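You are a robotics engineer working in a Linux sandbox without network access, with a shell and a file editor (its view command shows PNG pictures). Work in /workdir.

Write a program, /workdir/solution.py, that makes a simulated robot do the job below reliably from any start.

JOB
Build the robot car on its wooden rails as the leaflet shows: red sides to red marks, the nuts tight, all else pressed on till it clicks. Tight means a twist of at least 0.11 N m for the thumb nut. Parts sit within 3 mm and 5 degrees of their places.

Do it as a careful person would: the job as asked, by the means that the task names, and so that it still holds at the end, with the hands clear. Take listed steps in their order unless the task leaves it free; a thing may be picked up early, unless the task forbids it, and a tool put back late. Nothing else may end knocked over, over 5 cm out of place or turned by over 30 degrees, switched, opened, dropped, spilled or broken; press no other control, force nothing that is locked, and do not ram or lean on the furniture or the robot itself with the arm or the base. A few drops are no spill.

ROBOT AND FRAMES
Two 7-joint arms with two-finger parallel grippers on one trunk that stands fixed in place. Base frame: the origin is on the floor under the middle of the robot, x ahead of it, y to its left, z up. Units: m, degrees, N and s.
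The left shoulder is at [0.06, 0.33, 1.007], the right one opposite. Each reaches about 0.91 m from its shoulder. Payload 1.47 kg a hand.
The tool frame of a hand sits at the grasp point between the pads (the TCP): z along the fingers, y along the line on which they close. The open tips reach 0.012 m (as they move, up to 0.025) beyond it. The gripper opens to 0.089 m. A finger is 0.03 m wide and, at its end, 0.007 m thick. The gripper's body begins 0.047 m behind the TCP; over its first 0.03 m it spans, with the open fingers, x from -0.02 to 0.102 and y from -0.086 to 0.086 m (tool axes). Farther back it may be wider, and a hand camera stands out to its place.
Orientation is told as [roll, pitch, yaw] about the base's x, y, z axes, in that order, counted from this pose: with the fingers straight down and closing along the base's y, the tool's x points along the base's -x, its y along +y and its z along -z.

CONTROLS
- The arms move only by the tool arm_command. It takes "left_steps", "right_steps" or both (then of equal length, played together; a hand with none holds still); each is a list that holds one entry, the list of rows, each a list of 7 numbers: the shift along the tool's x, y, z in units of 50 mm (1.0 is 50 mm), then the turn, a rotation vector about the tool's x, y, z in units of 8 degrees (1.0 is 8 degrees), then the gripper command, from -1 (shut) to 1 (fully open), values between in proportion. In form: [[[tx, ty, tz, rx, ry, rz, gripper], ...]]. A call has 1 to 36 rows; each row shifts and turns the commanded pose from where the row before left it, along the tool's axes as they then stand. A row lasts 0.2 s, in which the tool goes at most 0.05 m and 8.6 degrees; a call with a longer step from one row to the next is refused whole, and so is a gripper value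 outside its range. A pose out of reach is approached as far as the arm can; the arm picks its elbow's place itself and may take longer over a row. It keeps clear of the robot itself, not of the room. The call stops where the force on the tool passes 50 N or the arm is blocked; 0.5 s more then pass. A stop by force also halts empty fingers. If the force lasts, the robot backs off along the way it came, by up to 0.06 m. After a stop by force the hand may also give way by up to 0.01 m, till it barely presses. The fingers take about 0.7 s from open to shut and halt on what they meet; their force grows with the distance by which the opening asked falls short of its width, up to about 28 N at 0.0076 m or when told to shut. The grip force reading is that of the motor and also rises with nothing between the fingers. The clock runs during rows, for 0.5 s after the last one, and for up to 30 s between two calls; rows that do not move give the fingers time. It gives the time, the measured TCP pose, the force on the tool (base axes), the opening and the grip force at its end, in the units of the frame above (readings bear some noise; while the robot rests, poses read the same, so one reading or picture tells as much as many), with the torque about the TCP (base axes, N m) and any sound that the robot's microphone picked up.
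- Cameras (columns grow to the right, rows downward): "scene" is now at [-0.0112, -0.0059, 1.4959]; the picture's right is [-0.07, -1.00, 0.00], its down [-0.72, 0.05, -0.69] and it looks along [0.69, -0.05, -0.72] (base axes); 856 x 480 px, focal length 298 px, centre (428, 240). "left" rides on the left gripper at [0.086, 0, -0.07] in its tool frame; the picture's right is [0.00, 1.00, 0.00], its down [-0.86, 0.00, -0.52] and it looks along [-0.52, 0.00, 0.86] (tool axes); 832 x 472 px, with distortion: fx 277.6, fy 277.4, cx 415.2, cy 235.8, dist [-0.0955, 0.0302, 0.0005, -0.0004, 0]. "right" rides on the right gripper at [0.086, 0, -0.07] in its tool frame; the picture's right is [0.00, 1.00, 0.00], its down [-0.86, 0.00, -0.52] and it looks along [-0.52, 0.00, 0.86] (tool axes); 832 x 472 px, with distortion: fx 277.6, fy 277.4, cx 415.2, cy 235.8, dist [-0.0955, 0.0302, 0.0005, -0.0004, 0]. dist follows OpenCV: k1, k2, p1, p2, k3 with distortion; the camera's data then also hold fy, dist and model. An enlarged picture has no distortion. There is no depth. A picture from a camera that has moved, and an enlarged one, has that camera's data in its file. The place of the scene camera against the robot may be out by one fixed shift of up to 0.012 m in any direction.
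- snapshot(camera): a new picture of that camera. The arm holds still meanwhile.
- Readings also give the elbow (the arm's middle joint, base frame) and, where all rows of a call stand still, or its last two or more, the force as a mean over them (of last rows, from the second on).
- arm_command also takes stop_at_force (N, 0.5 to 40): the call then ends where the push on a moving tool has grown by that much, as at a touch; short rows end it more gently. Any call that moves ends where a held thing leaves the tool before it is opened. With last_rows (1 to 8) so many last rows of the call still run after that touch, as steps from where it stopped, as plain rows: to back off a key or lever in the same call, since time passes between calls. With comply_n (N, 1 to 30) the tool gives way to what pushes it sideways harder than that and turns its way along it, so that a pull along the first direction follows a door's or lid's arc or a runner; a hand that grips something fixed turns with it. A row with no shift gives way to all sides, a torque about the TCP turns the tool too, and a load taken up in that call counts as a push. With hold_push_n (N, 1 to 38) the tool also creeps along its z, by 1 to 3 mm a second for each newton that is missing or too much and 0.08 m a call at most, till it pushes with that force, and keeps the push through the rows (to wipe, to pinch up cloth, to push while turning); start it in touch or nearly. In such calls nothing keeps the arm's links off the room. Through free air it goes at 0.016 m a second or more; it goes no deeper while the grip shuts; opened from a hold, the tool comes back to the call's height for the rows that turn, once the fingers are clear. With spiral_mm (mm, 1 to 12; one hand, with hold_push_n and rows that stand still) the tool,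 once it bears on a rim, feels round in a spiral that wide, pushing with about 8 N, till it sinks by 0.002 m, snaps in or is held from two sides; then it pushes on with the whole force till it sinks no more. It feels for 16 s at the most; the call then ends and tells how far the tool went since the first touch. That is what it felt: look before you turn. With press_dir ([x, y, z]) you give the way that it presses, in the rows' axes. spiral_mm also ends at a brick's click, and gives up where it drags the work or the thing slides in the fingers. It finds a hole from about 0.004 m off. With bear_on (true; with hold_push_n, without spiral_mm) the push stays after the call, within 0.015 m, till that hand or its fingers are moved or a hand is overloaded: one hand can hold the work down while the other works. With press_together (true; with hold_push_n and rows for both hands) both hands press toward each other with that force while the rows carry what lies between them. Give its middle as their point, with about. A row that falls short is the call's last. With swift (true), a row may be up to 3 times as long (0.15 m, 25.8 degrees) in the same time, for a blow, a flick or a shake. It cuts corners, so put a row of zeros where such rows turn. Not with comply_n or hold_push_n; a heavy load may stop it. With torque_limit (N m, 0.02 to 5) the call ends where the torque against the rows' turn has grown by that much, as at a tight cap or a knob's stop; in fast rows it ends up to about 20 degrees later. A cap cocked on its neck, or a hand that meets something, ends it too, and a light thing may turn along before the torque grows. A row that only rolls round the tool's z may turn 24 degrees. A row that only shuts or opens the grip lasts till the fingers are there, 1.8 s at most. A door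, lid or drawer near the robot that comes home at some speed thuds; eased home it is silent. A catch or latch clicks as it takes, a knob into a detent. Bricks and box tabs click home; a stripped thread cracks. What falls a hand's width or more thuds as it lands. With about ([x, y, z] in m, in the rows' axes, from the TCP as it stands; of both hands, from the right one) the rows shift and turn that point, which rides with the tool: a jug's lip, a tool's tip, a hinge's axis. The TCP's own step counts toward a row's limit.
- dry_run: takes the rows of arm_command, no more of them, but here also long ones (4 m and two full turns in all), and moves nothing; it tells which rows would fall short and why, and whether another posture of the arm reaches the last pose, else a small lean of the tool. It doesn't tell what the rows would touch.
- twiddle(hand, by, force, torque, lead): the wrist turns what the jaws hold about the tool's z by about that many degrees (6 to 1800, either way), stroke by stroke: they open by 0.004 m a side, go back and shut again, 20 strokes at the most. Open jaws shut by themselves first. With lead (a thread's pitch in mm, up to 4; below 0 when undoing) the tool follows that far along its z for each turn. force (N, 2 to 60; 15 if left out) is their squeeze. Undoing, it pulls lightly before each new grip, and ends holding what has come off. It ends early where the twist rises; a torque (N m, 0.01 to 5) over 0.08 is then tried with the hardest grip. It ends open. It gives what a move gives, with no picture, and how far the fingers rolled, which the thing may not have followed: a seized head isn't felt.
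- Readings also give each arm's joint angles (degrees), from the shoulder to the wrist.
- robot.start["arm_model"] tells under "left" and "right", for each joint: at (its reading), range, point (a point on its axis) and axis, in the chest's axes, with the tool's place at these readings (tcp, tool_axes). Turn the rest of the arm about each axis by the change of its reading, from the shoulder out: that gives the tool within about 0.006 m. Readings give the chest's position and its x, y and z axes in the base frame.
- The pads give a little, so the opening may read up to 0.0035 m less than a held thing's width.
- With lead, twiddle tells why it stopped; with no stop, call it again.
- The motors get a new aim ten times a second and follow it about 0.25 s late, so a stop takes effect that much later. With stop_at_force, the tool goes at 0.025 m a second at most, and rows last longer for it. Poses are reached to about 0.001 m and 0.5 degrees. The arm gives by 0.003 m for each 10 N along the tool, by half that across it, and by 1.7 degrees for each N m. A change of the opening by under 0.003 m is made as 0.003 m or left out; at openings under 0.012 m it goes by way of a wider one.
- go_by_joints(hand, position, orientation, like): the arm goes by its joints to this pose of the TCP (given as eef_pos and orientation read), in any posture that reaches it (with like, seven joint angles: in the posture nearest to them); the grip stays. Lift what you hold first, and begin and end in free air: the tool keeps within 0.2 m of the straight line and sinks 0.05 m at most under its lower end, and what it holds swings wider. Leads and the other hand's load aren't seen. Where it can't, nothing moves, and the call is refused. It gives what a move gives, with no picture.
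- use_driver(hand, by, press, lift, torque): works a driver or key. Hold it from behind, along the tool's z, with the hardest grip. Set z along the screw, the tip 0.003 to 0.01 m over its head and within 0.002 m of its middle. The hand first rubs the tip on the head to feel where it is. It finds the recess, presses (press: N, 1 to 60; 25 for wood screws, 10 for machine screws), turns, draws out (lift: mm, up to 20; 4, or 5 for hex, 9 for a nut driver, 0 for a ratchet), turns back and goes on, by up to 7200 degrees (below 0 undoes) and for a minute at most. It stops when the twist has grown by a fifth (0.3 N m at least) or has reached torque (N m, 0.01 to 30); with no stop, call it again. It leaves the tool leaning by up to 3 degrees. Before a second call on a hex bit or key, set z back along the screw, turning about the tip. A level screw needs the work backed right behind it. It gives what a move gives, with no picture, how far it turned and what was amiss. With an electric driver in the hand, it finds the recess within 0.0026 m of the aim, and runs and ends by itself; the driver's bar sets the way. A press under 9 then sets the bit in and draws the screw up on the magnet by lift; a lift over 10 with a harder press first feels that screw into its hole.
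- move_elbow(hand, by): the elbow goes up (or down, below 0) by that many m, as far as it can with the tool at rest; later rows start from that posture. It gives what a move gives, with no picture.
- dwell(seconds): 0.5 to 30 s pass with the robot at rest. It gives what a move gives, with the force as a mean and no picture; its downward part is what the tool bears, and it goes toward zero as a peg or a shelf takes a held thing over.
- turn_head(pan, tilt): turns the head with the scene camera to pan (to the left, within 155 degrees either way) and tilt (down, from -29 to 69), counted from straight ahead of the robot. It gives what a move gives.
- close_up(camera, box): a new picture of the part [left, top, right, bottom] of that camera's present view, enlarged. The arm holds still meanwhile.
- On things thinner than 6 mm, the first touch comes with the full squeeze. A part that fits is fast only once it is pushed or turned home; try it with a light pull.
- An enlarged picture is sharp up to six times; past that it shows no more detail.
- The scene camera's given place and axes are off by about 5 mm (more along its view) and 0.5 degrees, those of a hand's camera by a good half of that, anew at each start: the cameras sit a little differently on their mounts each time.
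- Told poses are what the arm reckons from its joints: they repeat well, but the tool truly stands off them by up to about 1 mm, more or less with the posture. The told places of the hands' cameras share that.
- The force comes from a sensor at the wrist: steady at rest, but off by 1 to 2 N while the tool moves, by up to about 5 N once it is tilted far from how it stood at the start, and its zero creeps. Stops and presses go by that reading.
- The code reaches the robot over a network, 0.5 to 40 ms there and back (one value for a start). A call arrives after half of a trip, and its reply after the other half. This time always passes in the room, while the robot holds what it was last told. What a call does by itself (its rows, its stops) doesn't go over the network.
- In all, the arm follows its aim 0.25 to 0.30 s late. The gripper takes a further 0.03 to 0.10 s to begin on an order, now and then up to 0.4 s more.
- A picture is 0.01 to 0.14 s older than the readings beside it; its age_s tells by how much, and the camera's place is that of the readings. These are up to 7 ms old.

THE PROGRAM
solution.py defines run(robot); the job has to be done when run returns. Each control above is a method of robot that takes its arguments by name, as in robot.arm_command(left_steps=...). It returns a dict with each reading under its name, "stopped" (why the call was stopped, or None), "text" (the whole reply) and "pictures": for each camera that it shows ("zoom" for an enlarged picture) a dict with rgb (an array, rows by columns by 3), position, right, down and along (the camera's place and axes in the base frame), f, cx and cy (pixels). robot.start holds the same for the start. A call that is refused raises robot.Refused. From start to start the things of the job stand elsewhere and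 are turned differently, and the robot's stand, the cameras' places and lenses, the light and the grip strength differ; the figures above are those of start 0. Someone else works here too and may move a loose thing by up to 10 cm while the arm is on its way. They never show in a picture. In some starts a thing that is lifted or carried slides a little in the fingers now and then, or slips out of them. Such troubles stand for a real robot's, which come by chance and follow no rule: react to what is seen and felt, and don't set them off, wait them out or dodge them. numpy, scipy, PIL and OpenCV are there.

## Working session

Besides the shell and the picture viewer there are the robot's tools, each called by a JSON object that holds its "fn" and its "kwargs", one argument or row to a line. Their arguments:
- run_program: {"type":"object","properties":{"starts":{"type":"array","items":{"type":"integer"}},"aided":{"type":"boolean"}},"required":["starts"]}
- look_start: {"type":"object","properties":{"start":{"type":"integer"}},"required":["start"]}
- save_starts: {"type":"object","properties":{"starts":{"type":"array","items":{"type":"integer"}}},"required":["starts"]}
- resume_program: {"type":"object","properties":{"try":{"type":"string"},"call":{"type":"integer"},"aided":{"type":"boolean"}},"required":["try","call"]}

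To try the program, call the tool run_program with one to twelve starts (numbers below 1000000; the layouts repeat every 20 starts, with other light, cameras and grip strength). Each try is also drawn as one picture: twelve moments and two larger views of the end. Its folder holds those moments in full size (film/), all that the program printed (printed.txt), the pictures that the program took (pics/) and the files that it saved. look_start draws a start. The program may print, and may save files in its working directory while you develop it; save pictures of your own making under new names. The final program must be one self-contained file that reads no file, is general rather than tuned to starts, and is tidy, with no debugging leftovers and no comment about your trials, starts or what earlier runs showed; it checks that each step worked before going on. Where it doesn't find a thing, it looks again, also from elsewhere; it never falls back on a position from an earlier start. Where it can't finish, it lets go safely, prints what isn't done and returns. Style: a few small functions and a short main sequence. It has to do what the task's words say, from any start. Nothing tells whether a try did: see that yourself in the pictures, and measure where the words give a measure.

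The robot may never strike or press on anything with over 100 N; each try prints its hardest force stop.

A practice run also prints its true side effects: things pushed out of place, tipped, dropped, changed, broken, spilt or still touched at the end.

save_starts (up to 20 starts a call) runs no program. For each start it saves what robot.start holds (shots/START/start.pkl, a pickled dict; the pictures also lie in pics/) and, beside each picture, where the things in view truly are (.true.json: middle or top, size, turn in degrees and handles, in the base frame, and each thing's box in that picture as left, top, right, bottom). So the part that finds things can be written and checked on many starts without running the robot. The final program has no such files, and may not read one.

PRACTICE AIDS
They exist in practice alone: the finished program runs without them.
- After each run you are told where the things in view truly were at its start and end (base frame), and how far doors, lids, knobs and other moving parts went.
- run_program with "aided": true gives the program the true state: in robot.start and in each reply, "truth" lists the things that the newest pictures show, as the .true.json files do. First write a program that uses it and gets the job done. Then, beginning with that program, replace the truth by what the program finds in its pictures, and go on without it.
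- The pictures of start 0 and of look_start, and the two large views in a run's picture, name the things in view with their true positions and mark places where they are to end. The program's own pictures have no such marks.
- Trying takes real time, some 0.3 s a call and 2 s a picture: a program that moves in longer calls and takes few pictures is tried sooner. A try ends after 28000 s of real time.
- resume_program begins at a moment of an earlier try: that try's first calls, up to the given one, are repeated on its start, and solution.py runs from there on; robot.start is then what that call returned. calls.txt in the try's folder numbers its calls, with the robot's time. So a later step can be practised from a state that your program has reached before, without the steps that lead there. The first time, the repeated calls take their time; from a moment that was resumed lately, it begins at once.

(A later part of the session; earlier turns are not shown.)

```bash
cd /workdir; cat src/job.py
```

```text
# ---------------------------------------------------------------- the job

CLEAR = 97  # this high over the mat, one passes over everything but the antenna on the car
CIRCLE = np.array([(np.cos(a), np.sin(a)) for a in np.arange(10) * np.pi / 4] + [(0, 0)] * 2)
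VIEWPOINTS = (0, 0), (40, -80), (-30, 60)
TIGHT = 0.125  # N m
DECK_SEAT = shift(17, 0, 36)
STEPS = ([(LEFT_MOTOR, shift(49.6, 35, 0)), (RIGHT_MOTOR, shift(49.6, -35, 0))]
         + [(STRAP, shift(39.1, 35 * s, 1)) for s in SIDES]
         + [(PACK, shift(-17, 0, 2)), (DRIVER, shift(-52, 0, 3.3)), (LIGHTS, shift(-84.2, 0, 2))]
         + [(SPACER, shift(x, y, 0)) for x, y in STUDS] + [(DECK, DECK_SEAT)]
         + [(NUT, shift(x, y, 39)) for x, y in STUDS]
         + [(RECEIVER, DECK_SEAT @ shift(-12, 0, 5)), (ANTENNA, DECK_SEAT @ shift(48, 0, 14))]
         + [(LEFT_WHEEL, shift(57.1, 68.5, 11.2)), (RIGHT_WHEEL, shift(57.1, -68.5, 11.2))])


class Job:
    def __init__(self, robot):
        readings = dict(robot.start)
        self.hands = [Hand(robot, name, readings) for name in ('left', 'right')]
        self.car, self.mat = None, None  # the chassis' pose and the mat's height
        self.frame = list(CHASSIS)  # the solids by which the car is measured
        self.built = []  # the other solids on it
        self.shell = shell(self.frame)
        self.views = []  # the latest lookouts over the mat
        self.first_views = {}  # for each kind, those from before it was handled

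    @property
    def whole(self):
        return self.frame + self.built, self.car

    def other(self, hand):
        return self.hands[hand is self.hands[0]]

    def add(self, kind, seat):
        (self.frame if kind is DECK else self.built).extend(solid.moved(seat) for solid in kind.solids)
        self.shell = shell(self.frame + self.built)

    # ---- getting about

    def safe_height(self, hand, poses):
        """A height at which the hand and its load clear everything at these poses."""
        poses = np.array([at_height(pose, 0) for pose in poses])
        low = hand_lowest(poses, hand.gap).min()
        height = self.mat + CLEAR - (min(low, hand.part.lowest(poses @ hand.held).min()) if hand.part else low)
        tall = place(self.car, self.shell[self.shell[:, 2] > CLEAR - RAILS - 3])
        while any((hand_gaps(lifted(pose, height), max(hand.gap, hand.opening), tall) < 6).any() for pose in poses):
            height += 8
        return height

    def travel(self, hand, pose, **options):
        """Go to a pose by way of a safe height."""
        height = self.safe_height(hand, [hand.aim, *hand.way([pose], 25, 15)])
        hand.go(*[at_height(end, max(height, end[2, 3])) for end in (hand.aim, pose)], pose, **options)

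    def park(self, hand, aside=(0, 0)):
        """Go to the lookout over this hand's side of the mat."""
        x, y, z = self.car[:3, 3] if self.car is not None else (700, 0, 790)
        pose = shift(x - 135 + aside[0], np.clip(y + (230 + aside[1]) * hand.side, -370, 370), z + 255) @ leaning(22)
        if np.linalg.norm(twist(inv(pose) @ hand.aim)) > 10:
            (self.travel(hand, pose, settle=1) if self.car is not None else hand.go(pose, settle=1))

    def survey(self, aside=(0, 0)):
        for hand in self.hands:
            self.park(hand, aside)
        self.views = [hand.look(hand.aim[:3, 3] + [122, -60 * hand.side, -290], 200) for hand in self.hands if not hand.part]
        for view in self.views:
            view.car = self.car

    def get_ready(self):
        for hand in self.hands:
            hand.go(shift(470, -100 + 260 * hand.side, 1050) @ leaning(0, 180))
        for hand in self.hands:
            hand.turn_round()
            self.park(hand)
            hand.calibrate()
            hand.grip(OPEN)
        self.find_car()
        hand = self.hands[1]
        self.travel(hand, self.car @ shift(-50, 0, 110) @ leaning(25), settle=2)
        view = hand.look(self.car[:3, 3], 100)
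        car, found = self.fit_car(view, self.car, [2, 2, 3, 0.05, 0.05, 0.5])
        DEV.log('car', view.n, twist(car), found)  # dev
        if found > 0.55:
            self.car, self.mat = level(car), car[2, 3] - RAILS

    # ---- finding things

    def fit_car(self, view, car, slack, others=(), axes=np.eye(4)):
        car = level(car if self.mat is None else at_height(car, self.mat + RAILS))
        return fit(view, self.frame, car, slack, [*view.hand, (self.built, car), *others], car @ axes, 50)

    def find_car(self):
        shape, first = Shape(self.frame + self.built), self.car is None
        for aside in VIEWPOINTS:
            self.survey(aside)
            rays = [rays for view in self.views for rays in patches(view, 'orange', 200, [])]
            if rays:
                floors = (650, 900) if first else [shape.lowest(self.car)] * 2
                turns = chance_turns(3000, [np.eye(4)])
                score, car = shape.hunt(self.views, np.vstack(rays), turns[angle(turns, turn()) < 60], floors, [20, 20, 20, 0, 0, 8])
                car, found = max((self.fit_car(view, car, [2, 2, 2 if first else 0.3, 0.05, 0.05, 1])
                                  for view in self.views), key=lambda pair: pair[1])
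                DEV.log('car', self.views[0].n, score, twist(car), found)  # dev
                if score > 0.25 and found > 0.55:
                    self.car, self.mat = level(car), car[2, 3] - RAILS if first else self.mat
                    return
        raise Trouble('the car is not to be seen')

    def is_loose(self, kind, pose):
        core = place(inv(self.car) @ pose, kind.solids[0].middle)
        return not any(solid.holds(core) for solid in [UNDERNEATH, *self.built])

    def candidates(self, kind, expected, fallen, anywhere):
        """What the lookouts show that may be such a part, the likeliest first. Unless it may lie
        anyhow anywhere, it lies as laid out or else where the lookouts have changed."""
        def doubt(find):
            away = np.linalg.norm((find.pose - expected)[:2] @ [*kind.centre, 1])
            turned = angle(find.pose @ kind.alike, expected).min()
            return min(away / (400 if fallen else 1500), 0.3) + turned / 1500 - find.score

        least, finds = max(40, np.prod(np.sort(kind.size)[:2]) / 6), []
        for view, earlier in zip(self.views, self.first_views.setdefault(kind, self.views)):
            for rays in patches(view, kind.colour, least, [self.whole], 1 if anywhere else changes(view, earlier)):
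                find = guess([view], kind, rays, self.mat, ANY_HEIGHT)
                finds.append(find._replace(score=find.score + 0.1 * fallen))
            if not anywhere:
                finds += [guess([view], kind, rays, self.mat, None) for rays in patches(view, kind.colour, least, [self.whole])]
        finds = sorted((find for find in finds if find.likeness > 0.4 * kind.par and self.is_loose(kind, find.pose)), key=doubt)
        middles = np.array([place(find.pose, kind.centre)[:2] for find in finds])
        finds = [find for k, find in enumerate(finds) if (np.linalg.norm(middles[:k] - middles[k], axis=1) > 12).all()]
        DEV.log('find', kind.name, self.views[0].n, len(finds), 'any' * anywhere, *[f'{f.score:.2f}{place(f.pose, kind.centre).round()}' for f in finds[:4]])  # dev
        return finds[:4]

    def viewpoints(self, hand, kind, pose):
        """Two poses over a part from which the car hides it least."""
        middle, corners, options = place(pose, kind.centre), place(pose, DICE.choice(kind.hull, 40)), []
        for back, aside in (70, 40), (30, -40), (30, 40), (70, -40), (60, 95), (60, -95), (0, 0), (130, 0):
            stands = [shift(middle[0] - back - 3 * more, np.clip(middle[1] + aside * hand.side, -400, 400), 0)
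                      @ leaning(26 + more) for more in (0, 8, 16, 24)]
            stands = np.array([lifted(stand, self.safe_height(hand, [stand]) + 15) for stand in stands])
            stand = stands[np.argmax(strain(hand, lifted(stands, -70), OPEN, 0) < np.inf)]
            eye = place(stand, MOUNT[:3, 3])
            hidden = first_hit([self.whole], eye, unit(corners - eye))[0] < np.linalg.norm(corners - eye, axis=1) - 5
            options.append((hidden.mean() + 0.03 * len(options), stand))
        return [stand for _, stand in sorted(options, key=lambda option: option[0])[:2]]

    def inspect(self, kind, find):
        """Measure a part in two pictures from over it."""
        middle, views = place(find.pose, kind.centre), []
        hand = self.hands[int(middle[1] < self.car[1, 3])]
        self.park(self.other(hand))
        hand.opening = OPEN
        for stand in self.viewpoints(hand, kind, find.pose):
            self.travel(hand, stand, settle=2)
            views.append(hand.look(middle, kind.size.max() / 2 + 30))
        find = identify(views, kind, find, self.mat)
        DEV.log(' inspect', views[0].n, DEV.guess, place(find.pose, kind.centre), DEV.lie(find.pose), find.likeness); [DEV.drawn(v, find.shape, find.pose) for v in views]  # dev
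        return find

    def find(self, kind, expected, fallen):
        """Look for a loose part of this kind, from ever new viewpoints and asking ever less."""
        for aside, share in zip(VIEWPOINTS, (0.76, 0.7, 0.64)):
            self.survey(aside)
            for anywhere in (False, True)[:1 + any(aside)]:
                for find in self.candidates(kind, expected, fallen, anywhere):
                    with contextlib.suppress(Trouble):
                        find = self.inspect(kind, find)
                        if find.likeness > share * kind.par and self.is_loose(kind, find.pose):
                            return find
        raise Trouble(f'no {kind.name} is to be seen')

    # ---- handling

    def pick(self, kind, shape, move):
        _, hand, pose, grasp, width, _ = move
        across = (pose @ grasp)[:3, 1]
        up = unit(UP - across * across[2])
        hand.opening = min(width + GAPE, OPEN)
        self.travel(hand, shift(*30 * up) @ pose @ grasp, stride=30, settle=2)
        middle = place(pose, kind.centre)
        view = hand.look(middle, kind.size.max() / 2 + 14)
        others = [*view.hand, self.whole]
        if len(visible_edges(view, shape.solids, pose, others)[0]) > 20:
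            pose, found = fit(view, shape.solids, pose, [1.2, 1.2, 0.5, 0.1, 0.1, 1], others, shift(*middle))
            DEV.log('  look', view.n, place(pose, kind.centre) - middle, found)  # dev
            if found < 0.45:
                raise Trouble(f'the {kind.name} has moved')
        goal = pose @ grasp
        hand.move(shift(*25 * up) @ goal, goal, stride=5, settle=1, stop_at_force=6)
        if np.linalg.norm((hand.aim - goal)[:3, 3]) > 3:
            raise Trouble(f'something is in the way to the {kind.name}')
        hand.grip(max(0, width - 12))
        DEV.log('  gripped', hand.gap, width, hand.read('grip_force'), hand.read('wrist_force'), (hand.pose - goal)[:3, 3])  # dev
        if abs(hand.gap - width) > 3.5:
            raise Trouble(f'the {kind.name} is not in the fingers')
        hand.part, hand.held = kind, inv(hand.aim) @ pose

    def lift(self, hand):
        if hand.move(lifted(hand.aim, 16), stride=5, stop_at_force=12)['stopped']:
            self.let_go(hand, UP)
            raise Trouble('the part is stuck')

    def put_down(self, hand, pose):
        """Lower the held part to this pose, or till it touches, and leave it there."""
        self.travel(hand, lifted(pose, 14) @ inv(hand.held), stride=25, settle=2)
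        self.sight_part(hand, hand.look(place(hand.aim @ hand.held, hand.part.centre), hand.part.size.max() / 2 + 14))
        goal = pose @ inv(hand.held)
        hand.move(lifted(goal, 8), lifted(goal, -2), stride=2, settle=1, stop_at_force=2.5)
        DEV.log('  down', (hand.pose - goal)[:3, 3], hand.read('wrist_force'))  # dev
        self.let_go(hand, UP)

    def sight_part(self, hand, view, slack=2):
        """Measure how the part sits in the fingers."""
        kind, pads = hand.part, view.tool @ shift(z=tip_reach(hand.gap) - 5)
        if not hand.holding:
            raise Trouble(f'the {kind.name} is gone from the fingers')
        pose, found = None, -1
        for slack in np.array([0.7, 0.25, 0.7, 0.3, 1.5, 0.4]) * slack, (4, 1, 4, 1, 9, 1.5), (4, 1.5, 4, 5, 9, 5):
            if found < 0.82:
                again = fit(view, kind.solids, view.tool @ hand.held, slack, [*view.hand, self.whole], pads)
                DEV.log('  slid', view.n, twist(inv(pads) @ again[0] @ inv(view.tool @ hand.held) @ pads), again[1])  # dev
                pose, found = again if again[1] > found + 0.08 else (pose, found)
        if found > 0.62:
            hand.held = inv(view.tool) @ pose
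        return found > 0.62

    def sight(self, hand, seat, slack):
        """Measure the held part and the car in one picture; tells whether the car was seen."""
        kind = hand.part
        ends = place(hand.aim @ hand.held, kind.centre), place(self.car @ seat, kind.centre)
        view = hand.look(np.mean(ends, axis=0), max(30, kind.size[0] / 2) + 10 + np.linalg.norm(kind.peek) / 2)
        if not self.sight_part(hand, view, slack):
            raise Trouble(f'the {kind.name} does not sit in the fingers as it should')
        pose = view.tool @ hand.held
        car, found = self.fit_car(view, self.car, [slack, slack, 0.7, 0.1, 0.1, 0.3], [(kind.solids, pose)], seat)
        DEV.log('  sight', view.n, 'car', twist(car), found, DEV.count, 'off', twist(inv(car @ seat) @ pose))  # dev
        if found > 0.55:
            self.car = car
        return found > 0.55

    def goal(self, hand, seat, short=0.0, aside=(0, 0)):
        """The hand's pose that holds the part so far short of its seat."""
        back = hand.part.back
        return self.car @ seat @ shift(*back * short + aside @ np.eye(3)[abs(back) < 0.5]) @ inv(hand.held)

    def short(self, hand, seat):
        """How far the held part stands from its seat."""
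        DEV.log('  short', twist(inv(self.car @ seat) @ hand.pose @ hand.held)[:3])  # dev
        return twist(inv(self.car @ seat) @ hand.pose @ hand.held)[:3] @ hand.part.back

    def line_up(self, hand, seat):
        """Bring the held part just before its first touch with the car."""
        kind = hand.part
        for _ in range(3):
            near = self.goal(hand, seat, kind.depth + 3, kind.peek)
            rise = max(self.safe_height(hand, [near]) - near[2, 3], 8)
            if DEV.carry: DEV.carry(self, hand, lifted(near, rise), near)  # dev
            self.travel(hand, lifted(near, rise), stride=25, settle=2)
            if self.sight(hand, seat, 2):
                near = self.goal(hand, seat, kind.depth + 3)
                hand.go(lifted(near, rise), near, stride=10, settle=2)
                return any(kind.peek) or self.sight(hand, seat, 1)
            self.find_car()
        raise Trouble(f'the place of the {kind.name} is not to be seen')

    def draw_back(self, hand, seat):
        hand.move(self.goal(hand, seat, hand.part.depth + 4), stride=3, settle=2, stop_at_force=15)

    def enter(self, hand, seat):
        """Start the part in its place. Where it lands on the rim, circle under a light push."""
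        kind, way = hand.part, -self.car[:3, :3] @ hand.part.back
        hand.go(self.goal(hand, seat, kind.depth + 2), stride=3)
        hand.move(self.goal(hand, seat, kind.started - 1.6), stride=0.8, settle=1, stop_at_force=2.5)
        for radius in 0.6, 1.2, 1.8, 2.4, None:
            short = self.short(hand, seat)
            if short < kind.started:
                return True
            if radius:
                hand.press(way, 8 if kind.clicks else 3.5, [self.goal(hand, seat, short, radius * aside) for aside in CIRCLE])
        self.draw_back(hand, seat)
        return False

    def press_home(self, hand, seat):
        kind, forces = hand.part, [14, 22, 28, 35]
        if not kind.back[2]:
            self.hold_down(self.other(hand))
            forces.pop()
        while forces and not hand.clicks and self.short(hand, seat) > -5:
            hand.press(-self.car[:3, :3] @ kind.back, forces.pop(0))
        self.short(hand, seat)  # dev
        if not hand.clicks:
            self.draw_back(hand, seat)
            raise Trouble(f'the {kind.name} does not click')

    def lower(self, hand, seat):
        for _ in range(3):
            left = self.short(hand, seat)
            if left > 3:
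                hand.move(lifted(hand.aim, 2 - left), stride=4, stop_at_force=6)
        hand.move(lifted(hand.aim, -3.5), stride=1, stop_at_force=4)

    def stroke(self, hand, arc, calls):
        """Swing back with open fingers, grip the nut and turn it along the arc; gives the twist after each call."""
        hand.grip(NUT.width + 8)
        hand.play(hand.way(arc[::-4], swing=17) + [arc[0]] * 2, swift=True)
        hand.aim = hand.pose
        hand.play([arc[0]] * 2, [hand.opening, 0])
        hand.opening = 0
        if abs(hand.gap - NUT.width) > 2.5:
            raise Trouble('the thumb nut is not between the fingers')
        twists = []
        for rows in calls:
            hand.play(rows)
            twists.append(hand.read('wrist_torque')[2])
        DEV.log('  stroke', np.array(twists), hand.read('wrist_force'), hand.gap, (hand.pose - hand.aim)[:3, 3])  # dev
        return twists

    def screw(self, hand, seat):
        """Run a nut down in strokes about its stud, then measure in short steps how tight it is."""
        stud = self.car @ seat @ shift(z=1.2)
        ahead = np.degrees(np.arctan2(*(stud[:3, 3] - hand.shoulder)[1::-1])) - heading(stud)
        hand.part = None
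        for half, grasp in itertools.product(range(64, 15, -8), NUT.grasps[:2]):
            arc = [stud @ turn(z=ahead - yaw) @ grasp for yaw in range(-half, half + 1, 4)]
            if hand.reaches(arc[::4]):
                break
        arc, twists = arc[2:-2], []
        DEV.log('  screw', ahead, half, DEV.tool(arc[len(arc) // 2]))  # dev
        hand.grip(NUT.width + 8)
        hand.go(arc[len(arc) // 2])
        while len(twists) * 4 * len(arc) < 12 * 360:
            twists += self.stroke(hand, arc, [arc[2::2]])
            if twists[-1] - np.median(twists) > 0.05:
                steps = self.stroke(hand, arc, [arc[2:-10:2]] + [[pose] * 2 for pose in arc[-10:]])
                if np.sort(steps)[-3:].mean() - np.median(twists) > TIGHT:
                    self.stroke(hand, arc, [arc[2::2]])
                    return
        raise Trouble('the thumb nut does not get tight')

    def hold_down(self, hand):
        """Bear on the deck with the finger tips, so that a push from the side doesn't shift the car."""
        pose = self.car @ shift(5, 36 * hand.side, 39) @ sideways(hand.side) @ shift(z=-tip_reach(0))
        hand.grip(0)
        self.travel(hand, lifted(pose, 12))
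        hand.move(lifted(pose, -2), stride=2, stop_at_force=4)
        for force in 6, 12, 18:
            hand.press(-UP, force, bear_on=True)

    def let_go(self, hand, back):
        """Ease the push, open, and draw back the way that the part came."""
        hand.part = None
        hand.move(shift(*back * np.clip(hand.read('wrist_force') @ back / 5, 0, 4)) @ hand.aim)
        hand.grip(hand.gap + 7)
        clear = shift(*15 * back) @ hand.aim
        hand.move(clear, lifted(clear, 35), stride=12, settle=2)

    def sits(self, kind, pose, seat, short=0.0):
        """Whether the part is in its place, or at most so far short of it."""
        off = inv(self.car @ seat) @ pose @ kind.alike
        miss = off[:, :3, 3] - np.clip(off[:, :3, 3] @ kind.back, 0, short)[:, None] * kind.back
        return ((np.linalg.norm(miss, axis=1) < 2.7) & (angle(off, turn()) < (4 if len(off) < 3 else 8.5))).any()

    def check(self, hand, kind, seat):
        """Look whether the part sits in its place."""
        view = hand.look(place(self.car @ seat, kind.centre), max(45, kind.size[0] / 2 + 10))
        car, seen = self.fit_car(view, self.car, [1, 1, 0.7, 0.1, 0.1, 0.3], [(kind.solids, self.car @ seat)], seat)
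        self.car = car if seen > 0.55 else self.car
        pose, found = fit(view, kind.solids, self.car @ seat, [0.7, 0.7, 1.5, 1, 1, 1], [*view.hand, self.whole])
        DEV.log('  check', view.n, twist(inv(self.car @ seat) @ pose), found, 'car', twist(car), seen)  # dev
        if found < 0.55 or not self.sits(kind, pose, seat):
            raise Trouble(f'the {kind.name} does not sit in its place')

    def fit_on(self, hand, seat):
        kind, hand.clicks = hand.part, 0
        entered = self.sits(kind, hand.aim @ hand.held, seat, kind.started)
        for _ in range(3):
            if not entered:
                self.lift(hand)
                self.line_up(hand, seat)
                entered = self.enter(hand, seat)
        if not entered:
            raise Trouble(f'the {kind.name} does not go in')
        (self.press_home if kind.clicks else self.lower)(hand, seat)
        if DEV.skip_screw and kind is NUT: return self.let_go(hand, UP)  # dev
        if kind is NUT:
            self.screw(hand, seat)
        self.let_go(hand, self.car[:3, :3] @ kind.back)
        if not kind.clicks:
            self.check(hand, kind, seat)

    def clear_up(self, hand):
        """After a mishap, put back what the hand still holds, and let go."""
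        if hand.part and hand.holding:
            with contextlib.suppress(Trouble):
                self.put_down(hand, hand.refuge)
        if hand.part or hand.holding:
            self.let_go(hand, UP)

    def plan(self, kind, find, seat, failed):
        """The best move for this part that an arm can make, and whether it leads to the seat."""
        points = clutter(self.views + find.views, [self.whole, (find.shape.solids, find.pose)], self.car)
        planner = Planner(kind, find.pose, self.car @ seat, self.mat, place(self.car, self.shell), points, failed)
        for move in planner.choices(self.hands):
            hand, start, end = move.hand, move.pose @ move.grasp, move.goal @ move.grasp
            DEV.move(kind, move, planner.seat)  # dev
            self.park(self.other(hand))
            if hand.reaches(hand.way([lifted(start, 70), start, lifted(start, 70), lifted(end, 60), end], 150, 30)):
                hand.refuge = planner.refuge(move)
                return move, move.goal is planner.seat
        raise Trouble(f'there is no way to take the {kind.name}')

    def do(self, kind, seat):
        """Fetch a part and fit it, however it lies and whatever befalls it on the way."""
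        expected, fallen, failed = self.car @ shift(y=150 * np.sign(seat[1, 3])) @ seat, False, []
        for _ in range(16):
            find = self.find(kind, expected, fallen)
            if not kind.clicks and kind is not NUT and self.sits(kind, find.pose, seat):
                return self.add(kind, seat)
            try:
                move, direct = self.plan(kind, find, seat, failed)
                failed.append(move.pose @ move.grasp)
                self.pick(kind, find.shape, move)
                failed.pop()
                fallen = True
                if direct:
                    expected = move.goal
                    self.fit_on(move.hand, seat)
                    return self.add(kind, seat)
                self.lift(move.hand)
                self.put_down(move.hand, move.goal)
                expected = move.goal
            except Trouble as trouble:
                DEV.log('TROUBLE', kind.name, trouble)  # dev
                for hand in self.hands:
                    if hand.part:
                        expected = hand.refuge if hand.holding else hand.pose @ hand.held
                    self.clear_up(hand)
                self.find_car()
        raise Trouble('too many attempts')

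    def stand_clear(self):
        for hand in self.hands:
            with contextlib.suppress(Trouble):
                self.clear_up(hand)
                self.park(hand)


def run(robot):
    job, steps = Job(robot), list(STEPS)
    try:
        job.get_ready()
        while steps:
            job.do(*steps[0])
            del steps[0]
    except (Trouble, robot.Refused) as trouble:
        print(f'Stopped: {trouble}. Not fitted: {", ".join(kind.name for kind, _ in steps)}.')
    job.stand_clear()
```

```bash
cd /workdir; cat src/geom.py src/see.py src/find.py src/hunt.py
```

```text
import collections
import contextlib
import functools
import itertools

import cv2
import numpy as np
from scipy.spatial import ConvexHull, cKDTree
from scipy.spatial.transform import Rotation

# ---------------------------------------------------------------- poses (mm, degrees)

UP = np.array([0, 0, 1.0])
SIDES = (1, -1)


def shift(x=0.0, y=0.0, z=0.0):
    pose = np.eye(4)
    pose[:3, 3] = x, y, z
    return pose


def turn(x=0.0, y=0.0, z=0.0):
    """The pose turned by this rotation vector."""
    pose = np.eye(4)
    pose[:3, :3] = Rotation.from_rotvec([x, y, z], degrees=True).as_matrix()
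    return pose


def inv(pose):
    return np.linalg.inv(pose)


def place(pose, points):
    return np.asarray(points, float) @ pose[:3, :3].T + pose[:3, 3]


def twist(pose):
    """A pose as six numbers: its shift and its rotation vector."""
    return np.r_[pose[:3, 3], Rotation.from_matrix(pose[:3, :3]).as_rotvec(degrees=True)]


def untwist(six):
    return shift(*six[:3]) @ turn(*six[3:])


def heading(pose):
    return np.degrees(np.arctan2(pose[1, 0], pose[0, 0]))


def leaning(lean, yaw=0.0):
    """Fingers down and leaning ahead, with the hand's camera on the side away from the robot."""
    return turn(z=yaw) @ turn(y=-lean) @ turn(x=180)


def sideways(side):
    """Fingers down and leaning ahead, one behind the other, with the camera to the left (1) or right (-1)."""
    return turn(y=-25) @ leaning(0, 90 * side)


def lifted(pose, height):
    return shift(z=height) @ pose


def at_height(pose, height):
    return lifted(pose, height - pose[2, 3])


def level(pose):
    return shift(*pose[:3, 3]) @ turn(z=heading(pose))


def spins(axis, count=24):
    """Poses turned in even steps about an axis (0, 1, 2)."""
    return np.array([turn(*np.eye(3)[axis] * 360 * k / count) for k in range(count)])


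def angle(a, b):
    """By how much poses are turned against each other."""
    return np.degrees(np.arccos(np.clip(((a * b)[..., :3, :3].sum(axis=(-2, -1)) - 1) / 2, -1, 1)))


def unit(vectors):
    return vectors / (np.linalg.norm(vectors, axis=-1, keepdims=True) + 1e-12)


# ---------------------------------------------------------------- shapes


class Solid:
    """A convex piece of a thing: the hull of some points, grown by a fillet."""

    def __init__(self, points, colour, fillet=0.0):
        self.points, self.colour, self.fillet = np.array(points, float), colour, fillet
        self.planes = np.unique(ConvexHull(self.points).equations.round(5), axis=0)
        self.planes[:, 3] -= fillet
        self.middle = self.points.mean(axis=0)
        self.radius = np.linalg.norm(self.points - self.middle, axis=1).max() + 2 * fillet

    def moved(self, pose):
        return Solid(place(pose, self.points), self.colour, self.fillet)

    def holds(self, point):
        return (self.planes @ [*point, 1]).max() < 1.5

    def depth(self, eye, rays):
        """How far each ray from the eye goes till it meets the solid."""
        way, depth = self.middle - eye, np.full(len(rays), np.inf)
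        near = (rays @ way) ** 2 > way @ way - self.radius ** 2
        slope = np.float32(rays[near] @ self.planes[:, :3].T + 1e-12)
        far = np.float32(-self.planes[:, :3] @ eye - self.planes[:, 3]) / slope
        enter = (far * (slope < 0)).max(axis=1)
        leave = np.where(slope > 0, far, np.inf).min(axis=1)
        depth[near] = np.where(enter < leave, enter, np.inf)
        return depth

    def outline(self, eye, step):
        """Points along the outline as seen from the eye, and their outward normals."""
        look = unit(self.middle - eye)
        across = unit(np.cross(look, [0.83, 0.41, 0.37]))
        rays = self.points - eye
        flat = rays @ np.c_[across, np.cross(look, across)] / (rays @ look)[:, None]
        ring = cv2.convexHull(np.float32(flat * 1000), returnPoints=False)[:, 0]
        start, side = self.points[ring], self.points[np.roll(ring, -1)] - self.points[ring]
        normal = np.cross(side, unit(start - eye))
        length = np.linalg.norm(normal, axis=1)
        ends = np.cumsum(length)
        at = np.arange(step / 2, ends[-1], step)
        k = np.searchsorted(ends, at)
        part = 1 - (ends[k] - at) / length[k]
        return start[k] + side[k] * part[:, None] + unit(normal[k]) * self.fillet, unit(normal[k])


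def box(colour, x, y, z, fillet=0.0):
    """A box over these spans; one number stands for a span about the middle."""
    spans = [(-s / 2, s / 2) if np.isscalar(s) else sorted(s) for s in (x, y, z)]
    corners = itertools.product(*[(low + fillet, high - fillet) for low, high in spans])
    return Solid(list(corners), colour, fillet)


def rod(colour, axis, centre, *rings):
    """A turned piece along an axis (0, 1, 2) through centre; each ring is (place, diameter)."""
    angle = np.linspace(0, 2 * np.pi, 24 if rings[0][1] < 25 else 48, endpoint=False)
    circle = np.c_[np.cos(angle), np.sin(angle)] / 2
    return Solid(np.vstack([np.insert(centre + circle * width, axis, at, axis=1)
                            for at, width in rings]), colour)


def disc(colour, centre, height, width):
    return rod(colour, 2, centre, (height, width), (height + 0.05, width))


def tip_reach(gap):
    """How far the finger tips stand beyond the TCP; the linkage swings them on an arc."""
    return np.sqrt(55 ** 2 - (gap / 2 - 9) ** 2) - 29.94


def fingers(gap):
    """Pads, finger plates and knuckles in the tool frame."""
    tip = tip_reach(gap)

    def slab(inner, outer, half, end, bevel):
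        profile = (half, tip - 39), (half, end - bevel), (half - bevel, end)
        return [Solid([(e * x, s * (gap / 2 + y), z) for e in SIDES for y in (inner, outer)
                       for x, z in profile], 'finger') for s in SIDES]

    return (slab(0, 2, 14.7, tip - 1.35, 1.85) + slab(2, 7, 15.8, tip, 2.35)
            + slab(7, 14, 7.8, tip - 11.55, 0.01))


def linkage(gap):
    """Roughly what the links behind the fingers hide."""
    tip = tip_reach(gap)
    return [box('finger', 36, (s * (gap / 2 - 1), s * (gap / 2 + 40)), (tip - 80, tip - 33)) for s in SIDES]


# ---------------------------------------------------------------- seeing
# A thing in the scene is a pair: its solids and its pose.


class View:
    """An undistorted picture with its camera's pose."""

    def __init__(self, picture, correction=np.eye(4)):
        self.rgb, self.f = picture['rgb'], picture['f']
        self.centre = np.array([picture['cx'], picture['cy']]) - 0.5
        self.size = np.array(self.rgb.shape[1::-1])
        self.told = shift(*1000 * np.asarray(picture['position']))
        axes = np.c_[picture['right'], picture['down'], picture['along']]
        self.told[:3, :3] = Rotation.from_matrix(axes).as_matrix()
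        self.pose = self.told @ correction
        self.smooth = cv2.GaussianBlur(np.float32(self.rgb), (0, 0), 1.1)
        self.edge_maps = None

    def balanced(self):
        """The picture with the mat in its usual colour."""
        red, green, blue = np.moveaxis(self.smooth, -1, 0)
        mat = self.smooth[(blue > 1.3 * red) & (blue < 2.3 * red) & (blue > 1.1 * green)]
        return self.smooth * np.float32([86, 116, 146] / np.median(mat, axis=0) if len(mat) > 5000 else 1)

    def masks(self):
        return colour_masks(self.balanced)

    def layers(self):
        steel = 0.7 + 0.3 * self.masks['grey'] - 0.6 * self.masks['black']
        return np.float32([self.masks.get(colour, steel) for colour in COLOURS])

    def pixels(self, points):
        seen = place(inv(self.pose), points)
        return seen[..., :2] / np.maximum(seen[..., 2:], 1) * self.f + self.centre

    def rays(self, pixels):
        """The rays through these pixels, each as two points."""
        ends = place(self.pose, np.c_[(pixels - self.centre) / self.f, np.ones(len(pixels))])
        return np.stack(np.broadcast_arrays(self.pose[:3, 3], ends), axis=1)

    def shows(self, points, margin=3):
        at = self.pixels(points)
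        return ((at > margin) & (at < self.size - 1 - margin)).all(axis=-1)

    def cover(self, things):
        """The pixels that these things take up."""
        mask = np.zeros(self.size[::-1], np.uint8)
        for solids, pose in things:
            for solid in solids:
                hull = cv2.convexHull(np.int32(self.pixels(place(pose, solid.points))))
                cv2.fillConvexPoly(mask, hull, 1)
        return mask

    def at(self, image, pixels, *layer):
        u, v = np.moveaxis(np.clip(pixels.round(), 0, self.size - 1).astype(int), -1, 0)
        return image[(*layer, v, u)]

    def edge_distance(self, pixels, angles):
        """Pixels to the nearest edge whose normal lies at about that angle."""
        if self.edge_maps is None:
            slopes = np.array([cv2.Sobel(self.smooth, cv2.CV_32F, *d) for d in ((1, 0), (0, 1))])
            strongest = (slopes ** 2).sum(axis=0).argmax(axis=-1)
            dx, dy = np.take_along_axis(slopes, strongest[None, ..., None], -1)[..., 0]
            edges = cv2.Canny(np.int16(dx), np.int16(dy), 20, 36, L2gradient=True) > 0
            self.edge_maps = np.array([
                cv2.distanceTransform(np.uint8(~edges | (abs(np.cos(np.arctan2(dy, dx) - a)) < 0.91)),
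                                      cv2.DIST_L2, 3) for a in np.arange(8) * np.pi / 8])
        return self.at(self.edge_maps, pixels, np.round(angles / np.pi * 8).astype(int) % 8)


def first_hit(things, eye, rays, skip=None):
    """The depth and the colour of what each ray meets first."""
    depth, colour = np.full(len(rays), np.inf), np.full(len(rays), 'mat', object)
    for solids, pose in things:
        own_eye, own_rays = place(inv(pose), eye), rays @ pose[:3, :3]
        for solid in solids:
            if solid is not skip:
                met = solid.depth(own_eye, own_rays)
                colour[met < depth] = solid.colour
                depth = np.minimum(met, depth)
    return depth, colour


def outlines(eye, step, solids, pose, others=()):
    """Points where the thing's outlines should show to the eye, their normals, and which are not of steel."""
    lines = [solid.outline(place(inv(pose), eye), step) for solid in solids]
    owner = np.concatenate([np.full(len(line[0]), k) for k, line in enumerate(lines)])
    points = place(pose, np.vstack([line[0] for line in lines]))
    normals = np.vstack([line[1] for line in lines]) @ pose[:3, :3].T
    colour = np.array([solid.colour for solid in solids], object)[owner]
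    free = np.linalg.norm(points - eye, axis=1) - 0.6 - np.array([s.fillet for s in solids])[owner] / 2
    keep = np.ones(len(points), bool)
    for aside in (-0.5, 0.5):
        rays = unit(points + aside * normals - eye)
        depth, behind = first_hit(others, eye, rays)
        for k, solid in enumerate(solids):
            met = np.where(owner == k, np.inf, first_hit([([solid], pose)], eye, rays)[0])
            behind[met < depth] = solid.colour
            depth = np.minimum(met, depth)
        keep &= depth > free
    keep &= behind != colour
    return points[keep], normals[keep], colour[keep] != 'steel'


def visible_edges(view, solids, pose, others):
    eye = view.pose[:3, 3]
    points, normals, keep = outlines(eye, max(0.8, 6 * np.linalg.norm(eye - pose[:3, 3]) / view.f), solids, pose, others)
    keep = (keep | (abs(pose[2, 2]) < 0.8)) & view.shows(points, 8)  # upright steel mirrors the ground
    return points[keep], normals[keep]


def edge_offsets(view, points, normals, reach):
    """How far along its normal the picture has an edge near each point (nan: none)."""
    sight = points - view.pose[:3, 3]
    pixel = np.linalg.norm(sight, axis=1).mean() / view.f
    count = int(2 * reach / pixel) + 3
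    steps = np.arange(-count, count + 1) * pixel
    across = points[:, None] + normals[:, None] * steps[:, None]
    along = 2 * pixel * unit(np.cross(normals, sight))[:, None]
    colours = sum(cv2.remap(view.smooth, np.float32(view.pixels(across + k * along)), None,
                            cv2.INTER_LINEAR, borderMode=cv2.BORDER_REPLICATE) for k in (-1, 0, 1)) / 3
    slope = np.linalg.norm(colours[:, 2:] - colours[:, :-2], axis=2) / 2
    before, middle, after = slope[:, :-2], slope[:, 1:-1], slope[:, 2:]
    peaks = np.where((middle > before) & (middle >= after) & (middle > 3), middle, 0)
    pick = np.arange(len(points)), (np.sqrt(peaks) * np.exp(-(steps[2:-2] / reach) ** 2 / 2)).argmax(axis=1)
    fine = (before - after)[pick] / (2 * (before + after - 2 * middle)[pick] - 1e-6)
    return np.where(peaks[pick] > 0, steps[2:-2][pick[1]] + pixel * fine, np.nan)


def search(view, points, normals, axes, slack):
    """The twist about these axes, of about the size of slack, that lays the points on edges best."""
    pick = np.linspace(0, len(points) - 1, min(len(points), 200)).astype(int)
    points, normals = points[pick], normals[pick]
    flat = view.pixels(points + normals) - view.pixels(points)
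    angles, scale = np.arctan2(flat[:, 1], flat[:, 0]), np.linalg.norm(flat, axis=1)
    own, dice = place(inv(axes), points), np.random.default_rng(0)
    tries = dice.uniform(-2, 2, (2500, 6)) * slack * dice.uniform(0.1, 1, (2500, 1)) ** 0.5
    for spread in (0.3, 0.15, 0.07, 0):
        turns = Rotation.from_rotvec(tries[:, 3:], degrees=True).as_matrix()
        moved = place(axes, own @ turns.transpose(0, 2, 1) + tries[:, None, :3])
        miss = np.minimum(view.edge_distance(view.pixels(moved), angles) / scale, 1.5).mean(axis=1)
        best = tries[np.argsort(miss + 0.005 * ((tries / slack) ** 2).sum(axis=1))[:20]]
        tries = np.vstack([best, np.repeat(best, 40, axis=0) + dice.normal(0, spread, (800, 6)) * slack])
    return best[0]


def fit(view, solids, pose, slack, others=(), axes=None, least=12):
    """Fit a thing's outlines to the picture. Gives its pose and the share of outline that was found.

    slack tells how far off the given pose may be (mm, degrees) along and about the axes.
    """
    axes = pose if axes is None else axes
    slack, start, found = np.array(slack, float), inv(axes) @ pose, 0.0
    points, normals = visible_edges(view, solids, pose, others)
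    if len(points) < least:
        return pose, found
    six = search(view, points, normals, axes, slack)
    coarse = max(1, np.linalg.norm(points - view.pose[:3, 3], axis=1).mean() / view.f / 0.35)
    for reach in coarse * np.array([0.9, 0.6, 0.4, 0.3, 0.3]):
        pose = axes @ untwist(six) @ start
        points, normals = visible_edges(view, solids, pose, others)
        if len(points) < least:
            return pose, 0.0
        offsets = edge_offsets(view, points, normals, reach)
        found, seen = np.mean(abs(offsets) < 0.35 * coarse), np.isfinite(offsets)
        arms, ways = place(inv(axes), points[seen]) - six[:3], normals[seen] @ axes[:3, :3]
        slopes = np.c_[ways, np.radians(np.cross(arms, ways))]
        weighted = slopes.T / (1 + (offsets[seen] / reach / 0.4) ** 2) / 0.25 ** 2
        six = six + np.linalg.solve(weighted @ slopes + np.diag(slack ** -2),
                                    weighted @ offsets[seen] - six / slack ** 2)
    DEV.fitted(view, points, offsets); DEV.count = len(points)  # dev
    return axes @ untwist(six) @ start, found


COLOURS = ['red', 'orange', 'yellow', 'green', 'blue', 'white', 'grey', 'black', 'hole', 'brass', 'collar', 'spokes', 'steel']


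def colour_masks(picture):
    """For each colour of the kit, the pixels that may show it."""
    hue, pure, light = cv2.split(cv2.cvtColor(picture / 255, cv2.COLOR_RGB2HSV))

    def tint(middle, spread, least, most=1.0):
        return (abs((hue - middle + 180) % 360 - 180) < spread) & (pure > least) & (pure <= most)

    masks = {'red': tint(355, 22, 0.25), 'orange': tint(27, 12, 0.52), 'yellow': tint(60, 16, 0.3),
             'green': tint(135, 38, 0.22), 'blue': tint(222, 12, 0.53),
             'white': (pure < 0.22) & (light > 0.33), 'grey': (pure < 0.22) & (light > 0.18),
             'black': (pure < 0.3) & (light < 0.47) | (light < 0.2),
             'hole': light < cv2.morphologyEx(light, cv2.MORPH_CLOSE, np.ones((25, 25))) - 0.12,
             'mat': tint(208, 14, 0.27, 0.62), 'wood': tint(38, 9, 0.25, 0.56)}
    masks['brass'] = masks['collar'] = masks['white'] | tint(60, 30, 0.2)
    masks['spokes'] = masks['yellow'] | masks['black']
    return {colour: np.uint8(mask) if colour in ('white', 'grey', 'brass', 'black')
            else cv2.dilate(np.uint8(mask), np.ones((3, 3))) for colour, mask in masks.items()}


Find = collections.namedtuple('Find', 'score likeness pose shape views')
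ANY_HEIGHT = -2, 85
DICE = np.random.default_rng(0)
WAYS = unit(np.array([(np.sqrt(1 - z * z) * np.cos(2.39996 * k), np.sqrt(1 - z * z) * np.sin(2.39996 * k), z)
                      for k, z in enumerate(np.linspace(-1, 1, 300))]))


class Shape:
    """Some solids, and how they look from all round."""

    def __init__(self, solids):
        self.solids = solids
        points = np.vstack([solid.points + solid.fillet * way for solid in solids for way in (*np.eye(3), *-np.eye(3))])
        self.size, self.centre = np.ptp(points, axis=0), (points.min(axis=0) + points.max(axis=0)) / 2
        self.hull = points[ConvexHull(points).vertices]

    @functools.cache
    def look(self, way):
        """From one of the WAYS: eight groups of points of one colour each, points on the outlines,
        and a weight that favours the look which accounts for more edges."""
        eye, radius = self.centre + 220 * WAYS[way], np.linalg.norm(self.size) / 2
        across = unit(np.cross(WAYS[way], [0.83, 0.41, 0.37]))
        grid = np.mgrid[-1:1:48j, -1:1:48j].reshape(2, -1).T * radius
        rays = unit(self.centre + grid @ [across, np.cross(WAYS[way], across)] - eye)
        depth, colour = first_hit([(self.solids, np.eye(4))], eye, rays)
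        names, areas = np.unique(colour[colour != 'mat'], return_counts=True)
        shares = np.cumsum(areas ** 0.5) / np.sum(areas ** 0.5)
        names = names[np.searchsorted(shares, np.arange(0.5, 8) / 8)]
        picks = np.array([DICE.choice(np.flatnonzero(colour == name), 10) for name in names]).ravel()
        points, normals, dull = outlines(eye, radius / 20, self.solids, np.eye(4))
        some = np.flatnonzero(dull | (abs(WAYS[way, 2]) < 0.7))
        weight, some = (len(some) / 150) ** 0.25, some[np.linspace(0, len(some) - 1, 60).astype(int)]
        return (np.vstack([eye + rays[picks] * depth[picks, None], points[some], (points + normals)[some]]),
                np.repeat([COLOURS.index(name) for name in names], 10), weight)

    def likeness(self, view, poses, blur):
        """How well the picture shows the shape at each of these poses, from 0 to 1."""
        eyes = ((view.pose[:3, 3] - poses[:, :3, 3])[:, None] @ poses[:, :3, :3])[:, 0]
        ways, which = np.unique(((eyes - self.centre) @ WAYS.T).argmax(axis=1), return_inverse=True)
        points, colours, weights = (np.array(part)[which] for part in zip(*map(self.look, ways)))
        seen = inv(view.pose) @ poses
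        seen = np.float32(points) @ np.float32(seen[:, :3, :3].transpose(0, 2, 1)) + np.float32(seen[:, None, :3, 3])
        patches, edges, beside = np.split(seen[..., :2] / seen[..., 2:] * view.f + np.float32(view.centre), [80, 140], axis=1)
        shares = view.at(view.layers, patches, colours).reshape(-1, 8, 10).mean(axis=2)
        normals = beside - edges
        misses = view.edge_distance(edges, np.arctan2(normals[..., 1], normals[..., 0]))
        misses = np.minimum(misses / (1.3 + blur * np.linalg.norm(normals, axis=2)), 1)
        DEV.parts = np.exp(np.log(shares + 0.2).mean(axis=1)) - 0.2, 1 - misses.mean(axis=1), weights  # dev
        return weights * (np.exp(np.log(shares + 0.2).mean(axis=1)) - 0.2) * (1 - misses.mean(axis=1))

    def lowest(self, poses):
        return (poses[..., 2, :3] @ self.hull.T).min(axis=-1) + poses[..., 2, 3]

    def jiggled(self, poses, spread):
        """The poses, shifted and turned about the shape's centre by chance."""
        sixes = DICE.normal(size=(len(poses), 6)) * spread
        moved, centres = poses.copy(), poses[:, :3] @ [*self.centre, 1]
        moved[:, :3, :3] = Rotation.from_rotvec(sixes[:, 3:], degrees=True).as_matrix() @ poses[:, :3, :3]
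        moved[:, :3, 3] = centres + sixes[:, :3] - moved[:, :3, :3] @ self.centre
        return moved

    def hunt(self, views, rays, turns, floors, spread):
        """Let a swarm of poses climb to the best likeness; gives that likeness and that pose.

        The swarm starts with these turns on the rays, which are pairs of points. Its lowest points
        stay between the two floors.
        """
        def rate(poses, step):
            lowest = self.lowest(poses)
            poses[:, 2, 3] += np.clip(lowest, *floors) - lowest
            return np.mean([self.likeness(view, poses, 0.5 + 4 * step) for view in views], axis=0)

        poses, (eyes, ends) = turns @ shift(*-self.centre), DICE.choice(rays, len(turns)).swapaxes(0, 1)
        heights = DICE.uniform(*floors, len(poses)) - self.lowest(poses)
        poses[:, :3, 3] += eyes + (ends - eyes) * ((heights - eyes[:, 2]) / (ends - eyes)[:, 2])[:, None]
        for step in np.geomspace(1, 0.06, 8):
            scores = rate(poses, step)
            for _ in range(5):
                tries = self.jiggled(poses, step * np.array(spread) * DICE.uniform(0.2, 1, (len(poses), 1)))
                rated = rate(tries, step)
                poses[rated > scores], scores = tries[rated > scores], np.maximum(rated, scores)
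            order = np.argsort(-scores)
            poses = poses[np.r_[order[:len(poses) // 3], order[:len(poses) // 6 + 1], np.repeat(order[:3], 10)]]
        return scores.max(), poses[0]


def chance_turns(count, lies=None):
    """Turns by chance: any, or else those that only swing one of these lies about the vertical."""
    turns = np.tile(np.eye(4), (count, 1, 1))
    if lies is None:
        turns[:, :3, :3] = Rotation.from_quat(DICE.normal(size=(count, 4))).as_matrix()
        return turns
    turns[:, :3, :3] = Rotation.from_rotvec(DICE.uniform(-np.pi, np.pi, (count, 1)) * UP).as_matrix()
    return turns @ DICE.choice(lies, count)


def patches(view, colour, least, known, within=1):
    """For each patch of this colour that has so many pixels and is not a known thing's, the rays through it."""
    same = [([solid for solid in solids if solid.colour == colour], pose) for solids, pose in known]
    mask = view.masks[colour] & within & ~cv2.dilate(view.cover(view.hand + same), np.ones((5, 5)))
    count, labels, stats, _ = cv2.connectedComponentsWithStats(cv2.morphologyEx(mask, cv2.MORPH_OPEN, np.ones((4, 4))))
    return [view.rays(np.argwhere(labels == k)[:, ::-1]) for k in range(1, count) if stats[k, 4] > least]


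def changes(view, earlier):
    """The pixels about which a lookout differs from an earlier one."""
    corners = [(x, y, -RAILS) for x in (-100, 100) for y in (-200, 200)]
    warp = cv2.getPerspectiveTransform(*[np.float32(each.pixels(place(each.car, corners))) for each in (earlier, view)])
    old, near = cv2.warpPerspective(earlier.balanced, warp, view.size, borderMode=cv2.BORDER_REPLICATE), np.ones((5, 5))
    off = np.maximum(view.balanced - cv2.dilate(old, near), cv2.erode(old, near) - view.balanced).max(axis=2)
    return cv2.dilate(cv2.morphologyEx(np.uint8(off > 22), cv2.MORPH_OPEN, np.ones((3, 3))), near)


def guess(views, kind, rays, mat, heights, effort=1):
    """Such a part on these rays: as it was laid out or else, where heights are given, lying on the
    mat or anyhow between those heights over it. The usual gets an allowance."""
    size = 2 + kind.size.max() / 12
    flat, free, play = [size, size, 1, 0, 0, 20], [size, size, size, 20, 20, 20], np.array([-1.5, 1.5])
    ways = [(0.08 if kind.laid_out is kind else 0.14, kind.laid_out, chance_turns(200 * effort, [np.eye(4)]), kind.rest + play, flat),
            (0.06, kind, chance_turns(300 * effort, kind.lies), play, flat),
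            (0, kind, chance_turns(800 * effort), heights, free)]
    found = []
    for allowance, shape, turns, floors, spread in ways[:1] if heights is None else ways:
        likeness, pose = shape.hunt(views, rays, turns, mat + np.array(floors), spread)
        found.append(Find(likeness + allowance, likeness, pose, shape, views))
    DEV.guess = [round(float(f[0]), 2) for f in found]  # dev
    return max(found, key=lambda find: find.score)


def identify(views, kind, find, mat):
    """A thorough guess in new pictures at a part found before; a second one starts where the first ends."""
    heights = ANY_HEIGHT
    for effort in 2, 4:
        eye, middle = find.views[0].pose[:3, 3], place(find.pose, kind.centre)
        rays = np.array([(eye, middle + miss) for miss in DICE.normal(0, 3, (200, 3))])
        again = guess(views, kind, rays, mat, heights, effort)
        find = again if find.views is not views or again.score > find.score else find
        heights = np.fmax(place(find.pose, kind.centre)[2] - mat - [0.6 * kind.size.max(), 0.2 * kind.size.min()], -2)
    return find
```

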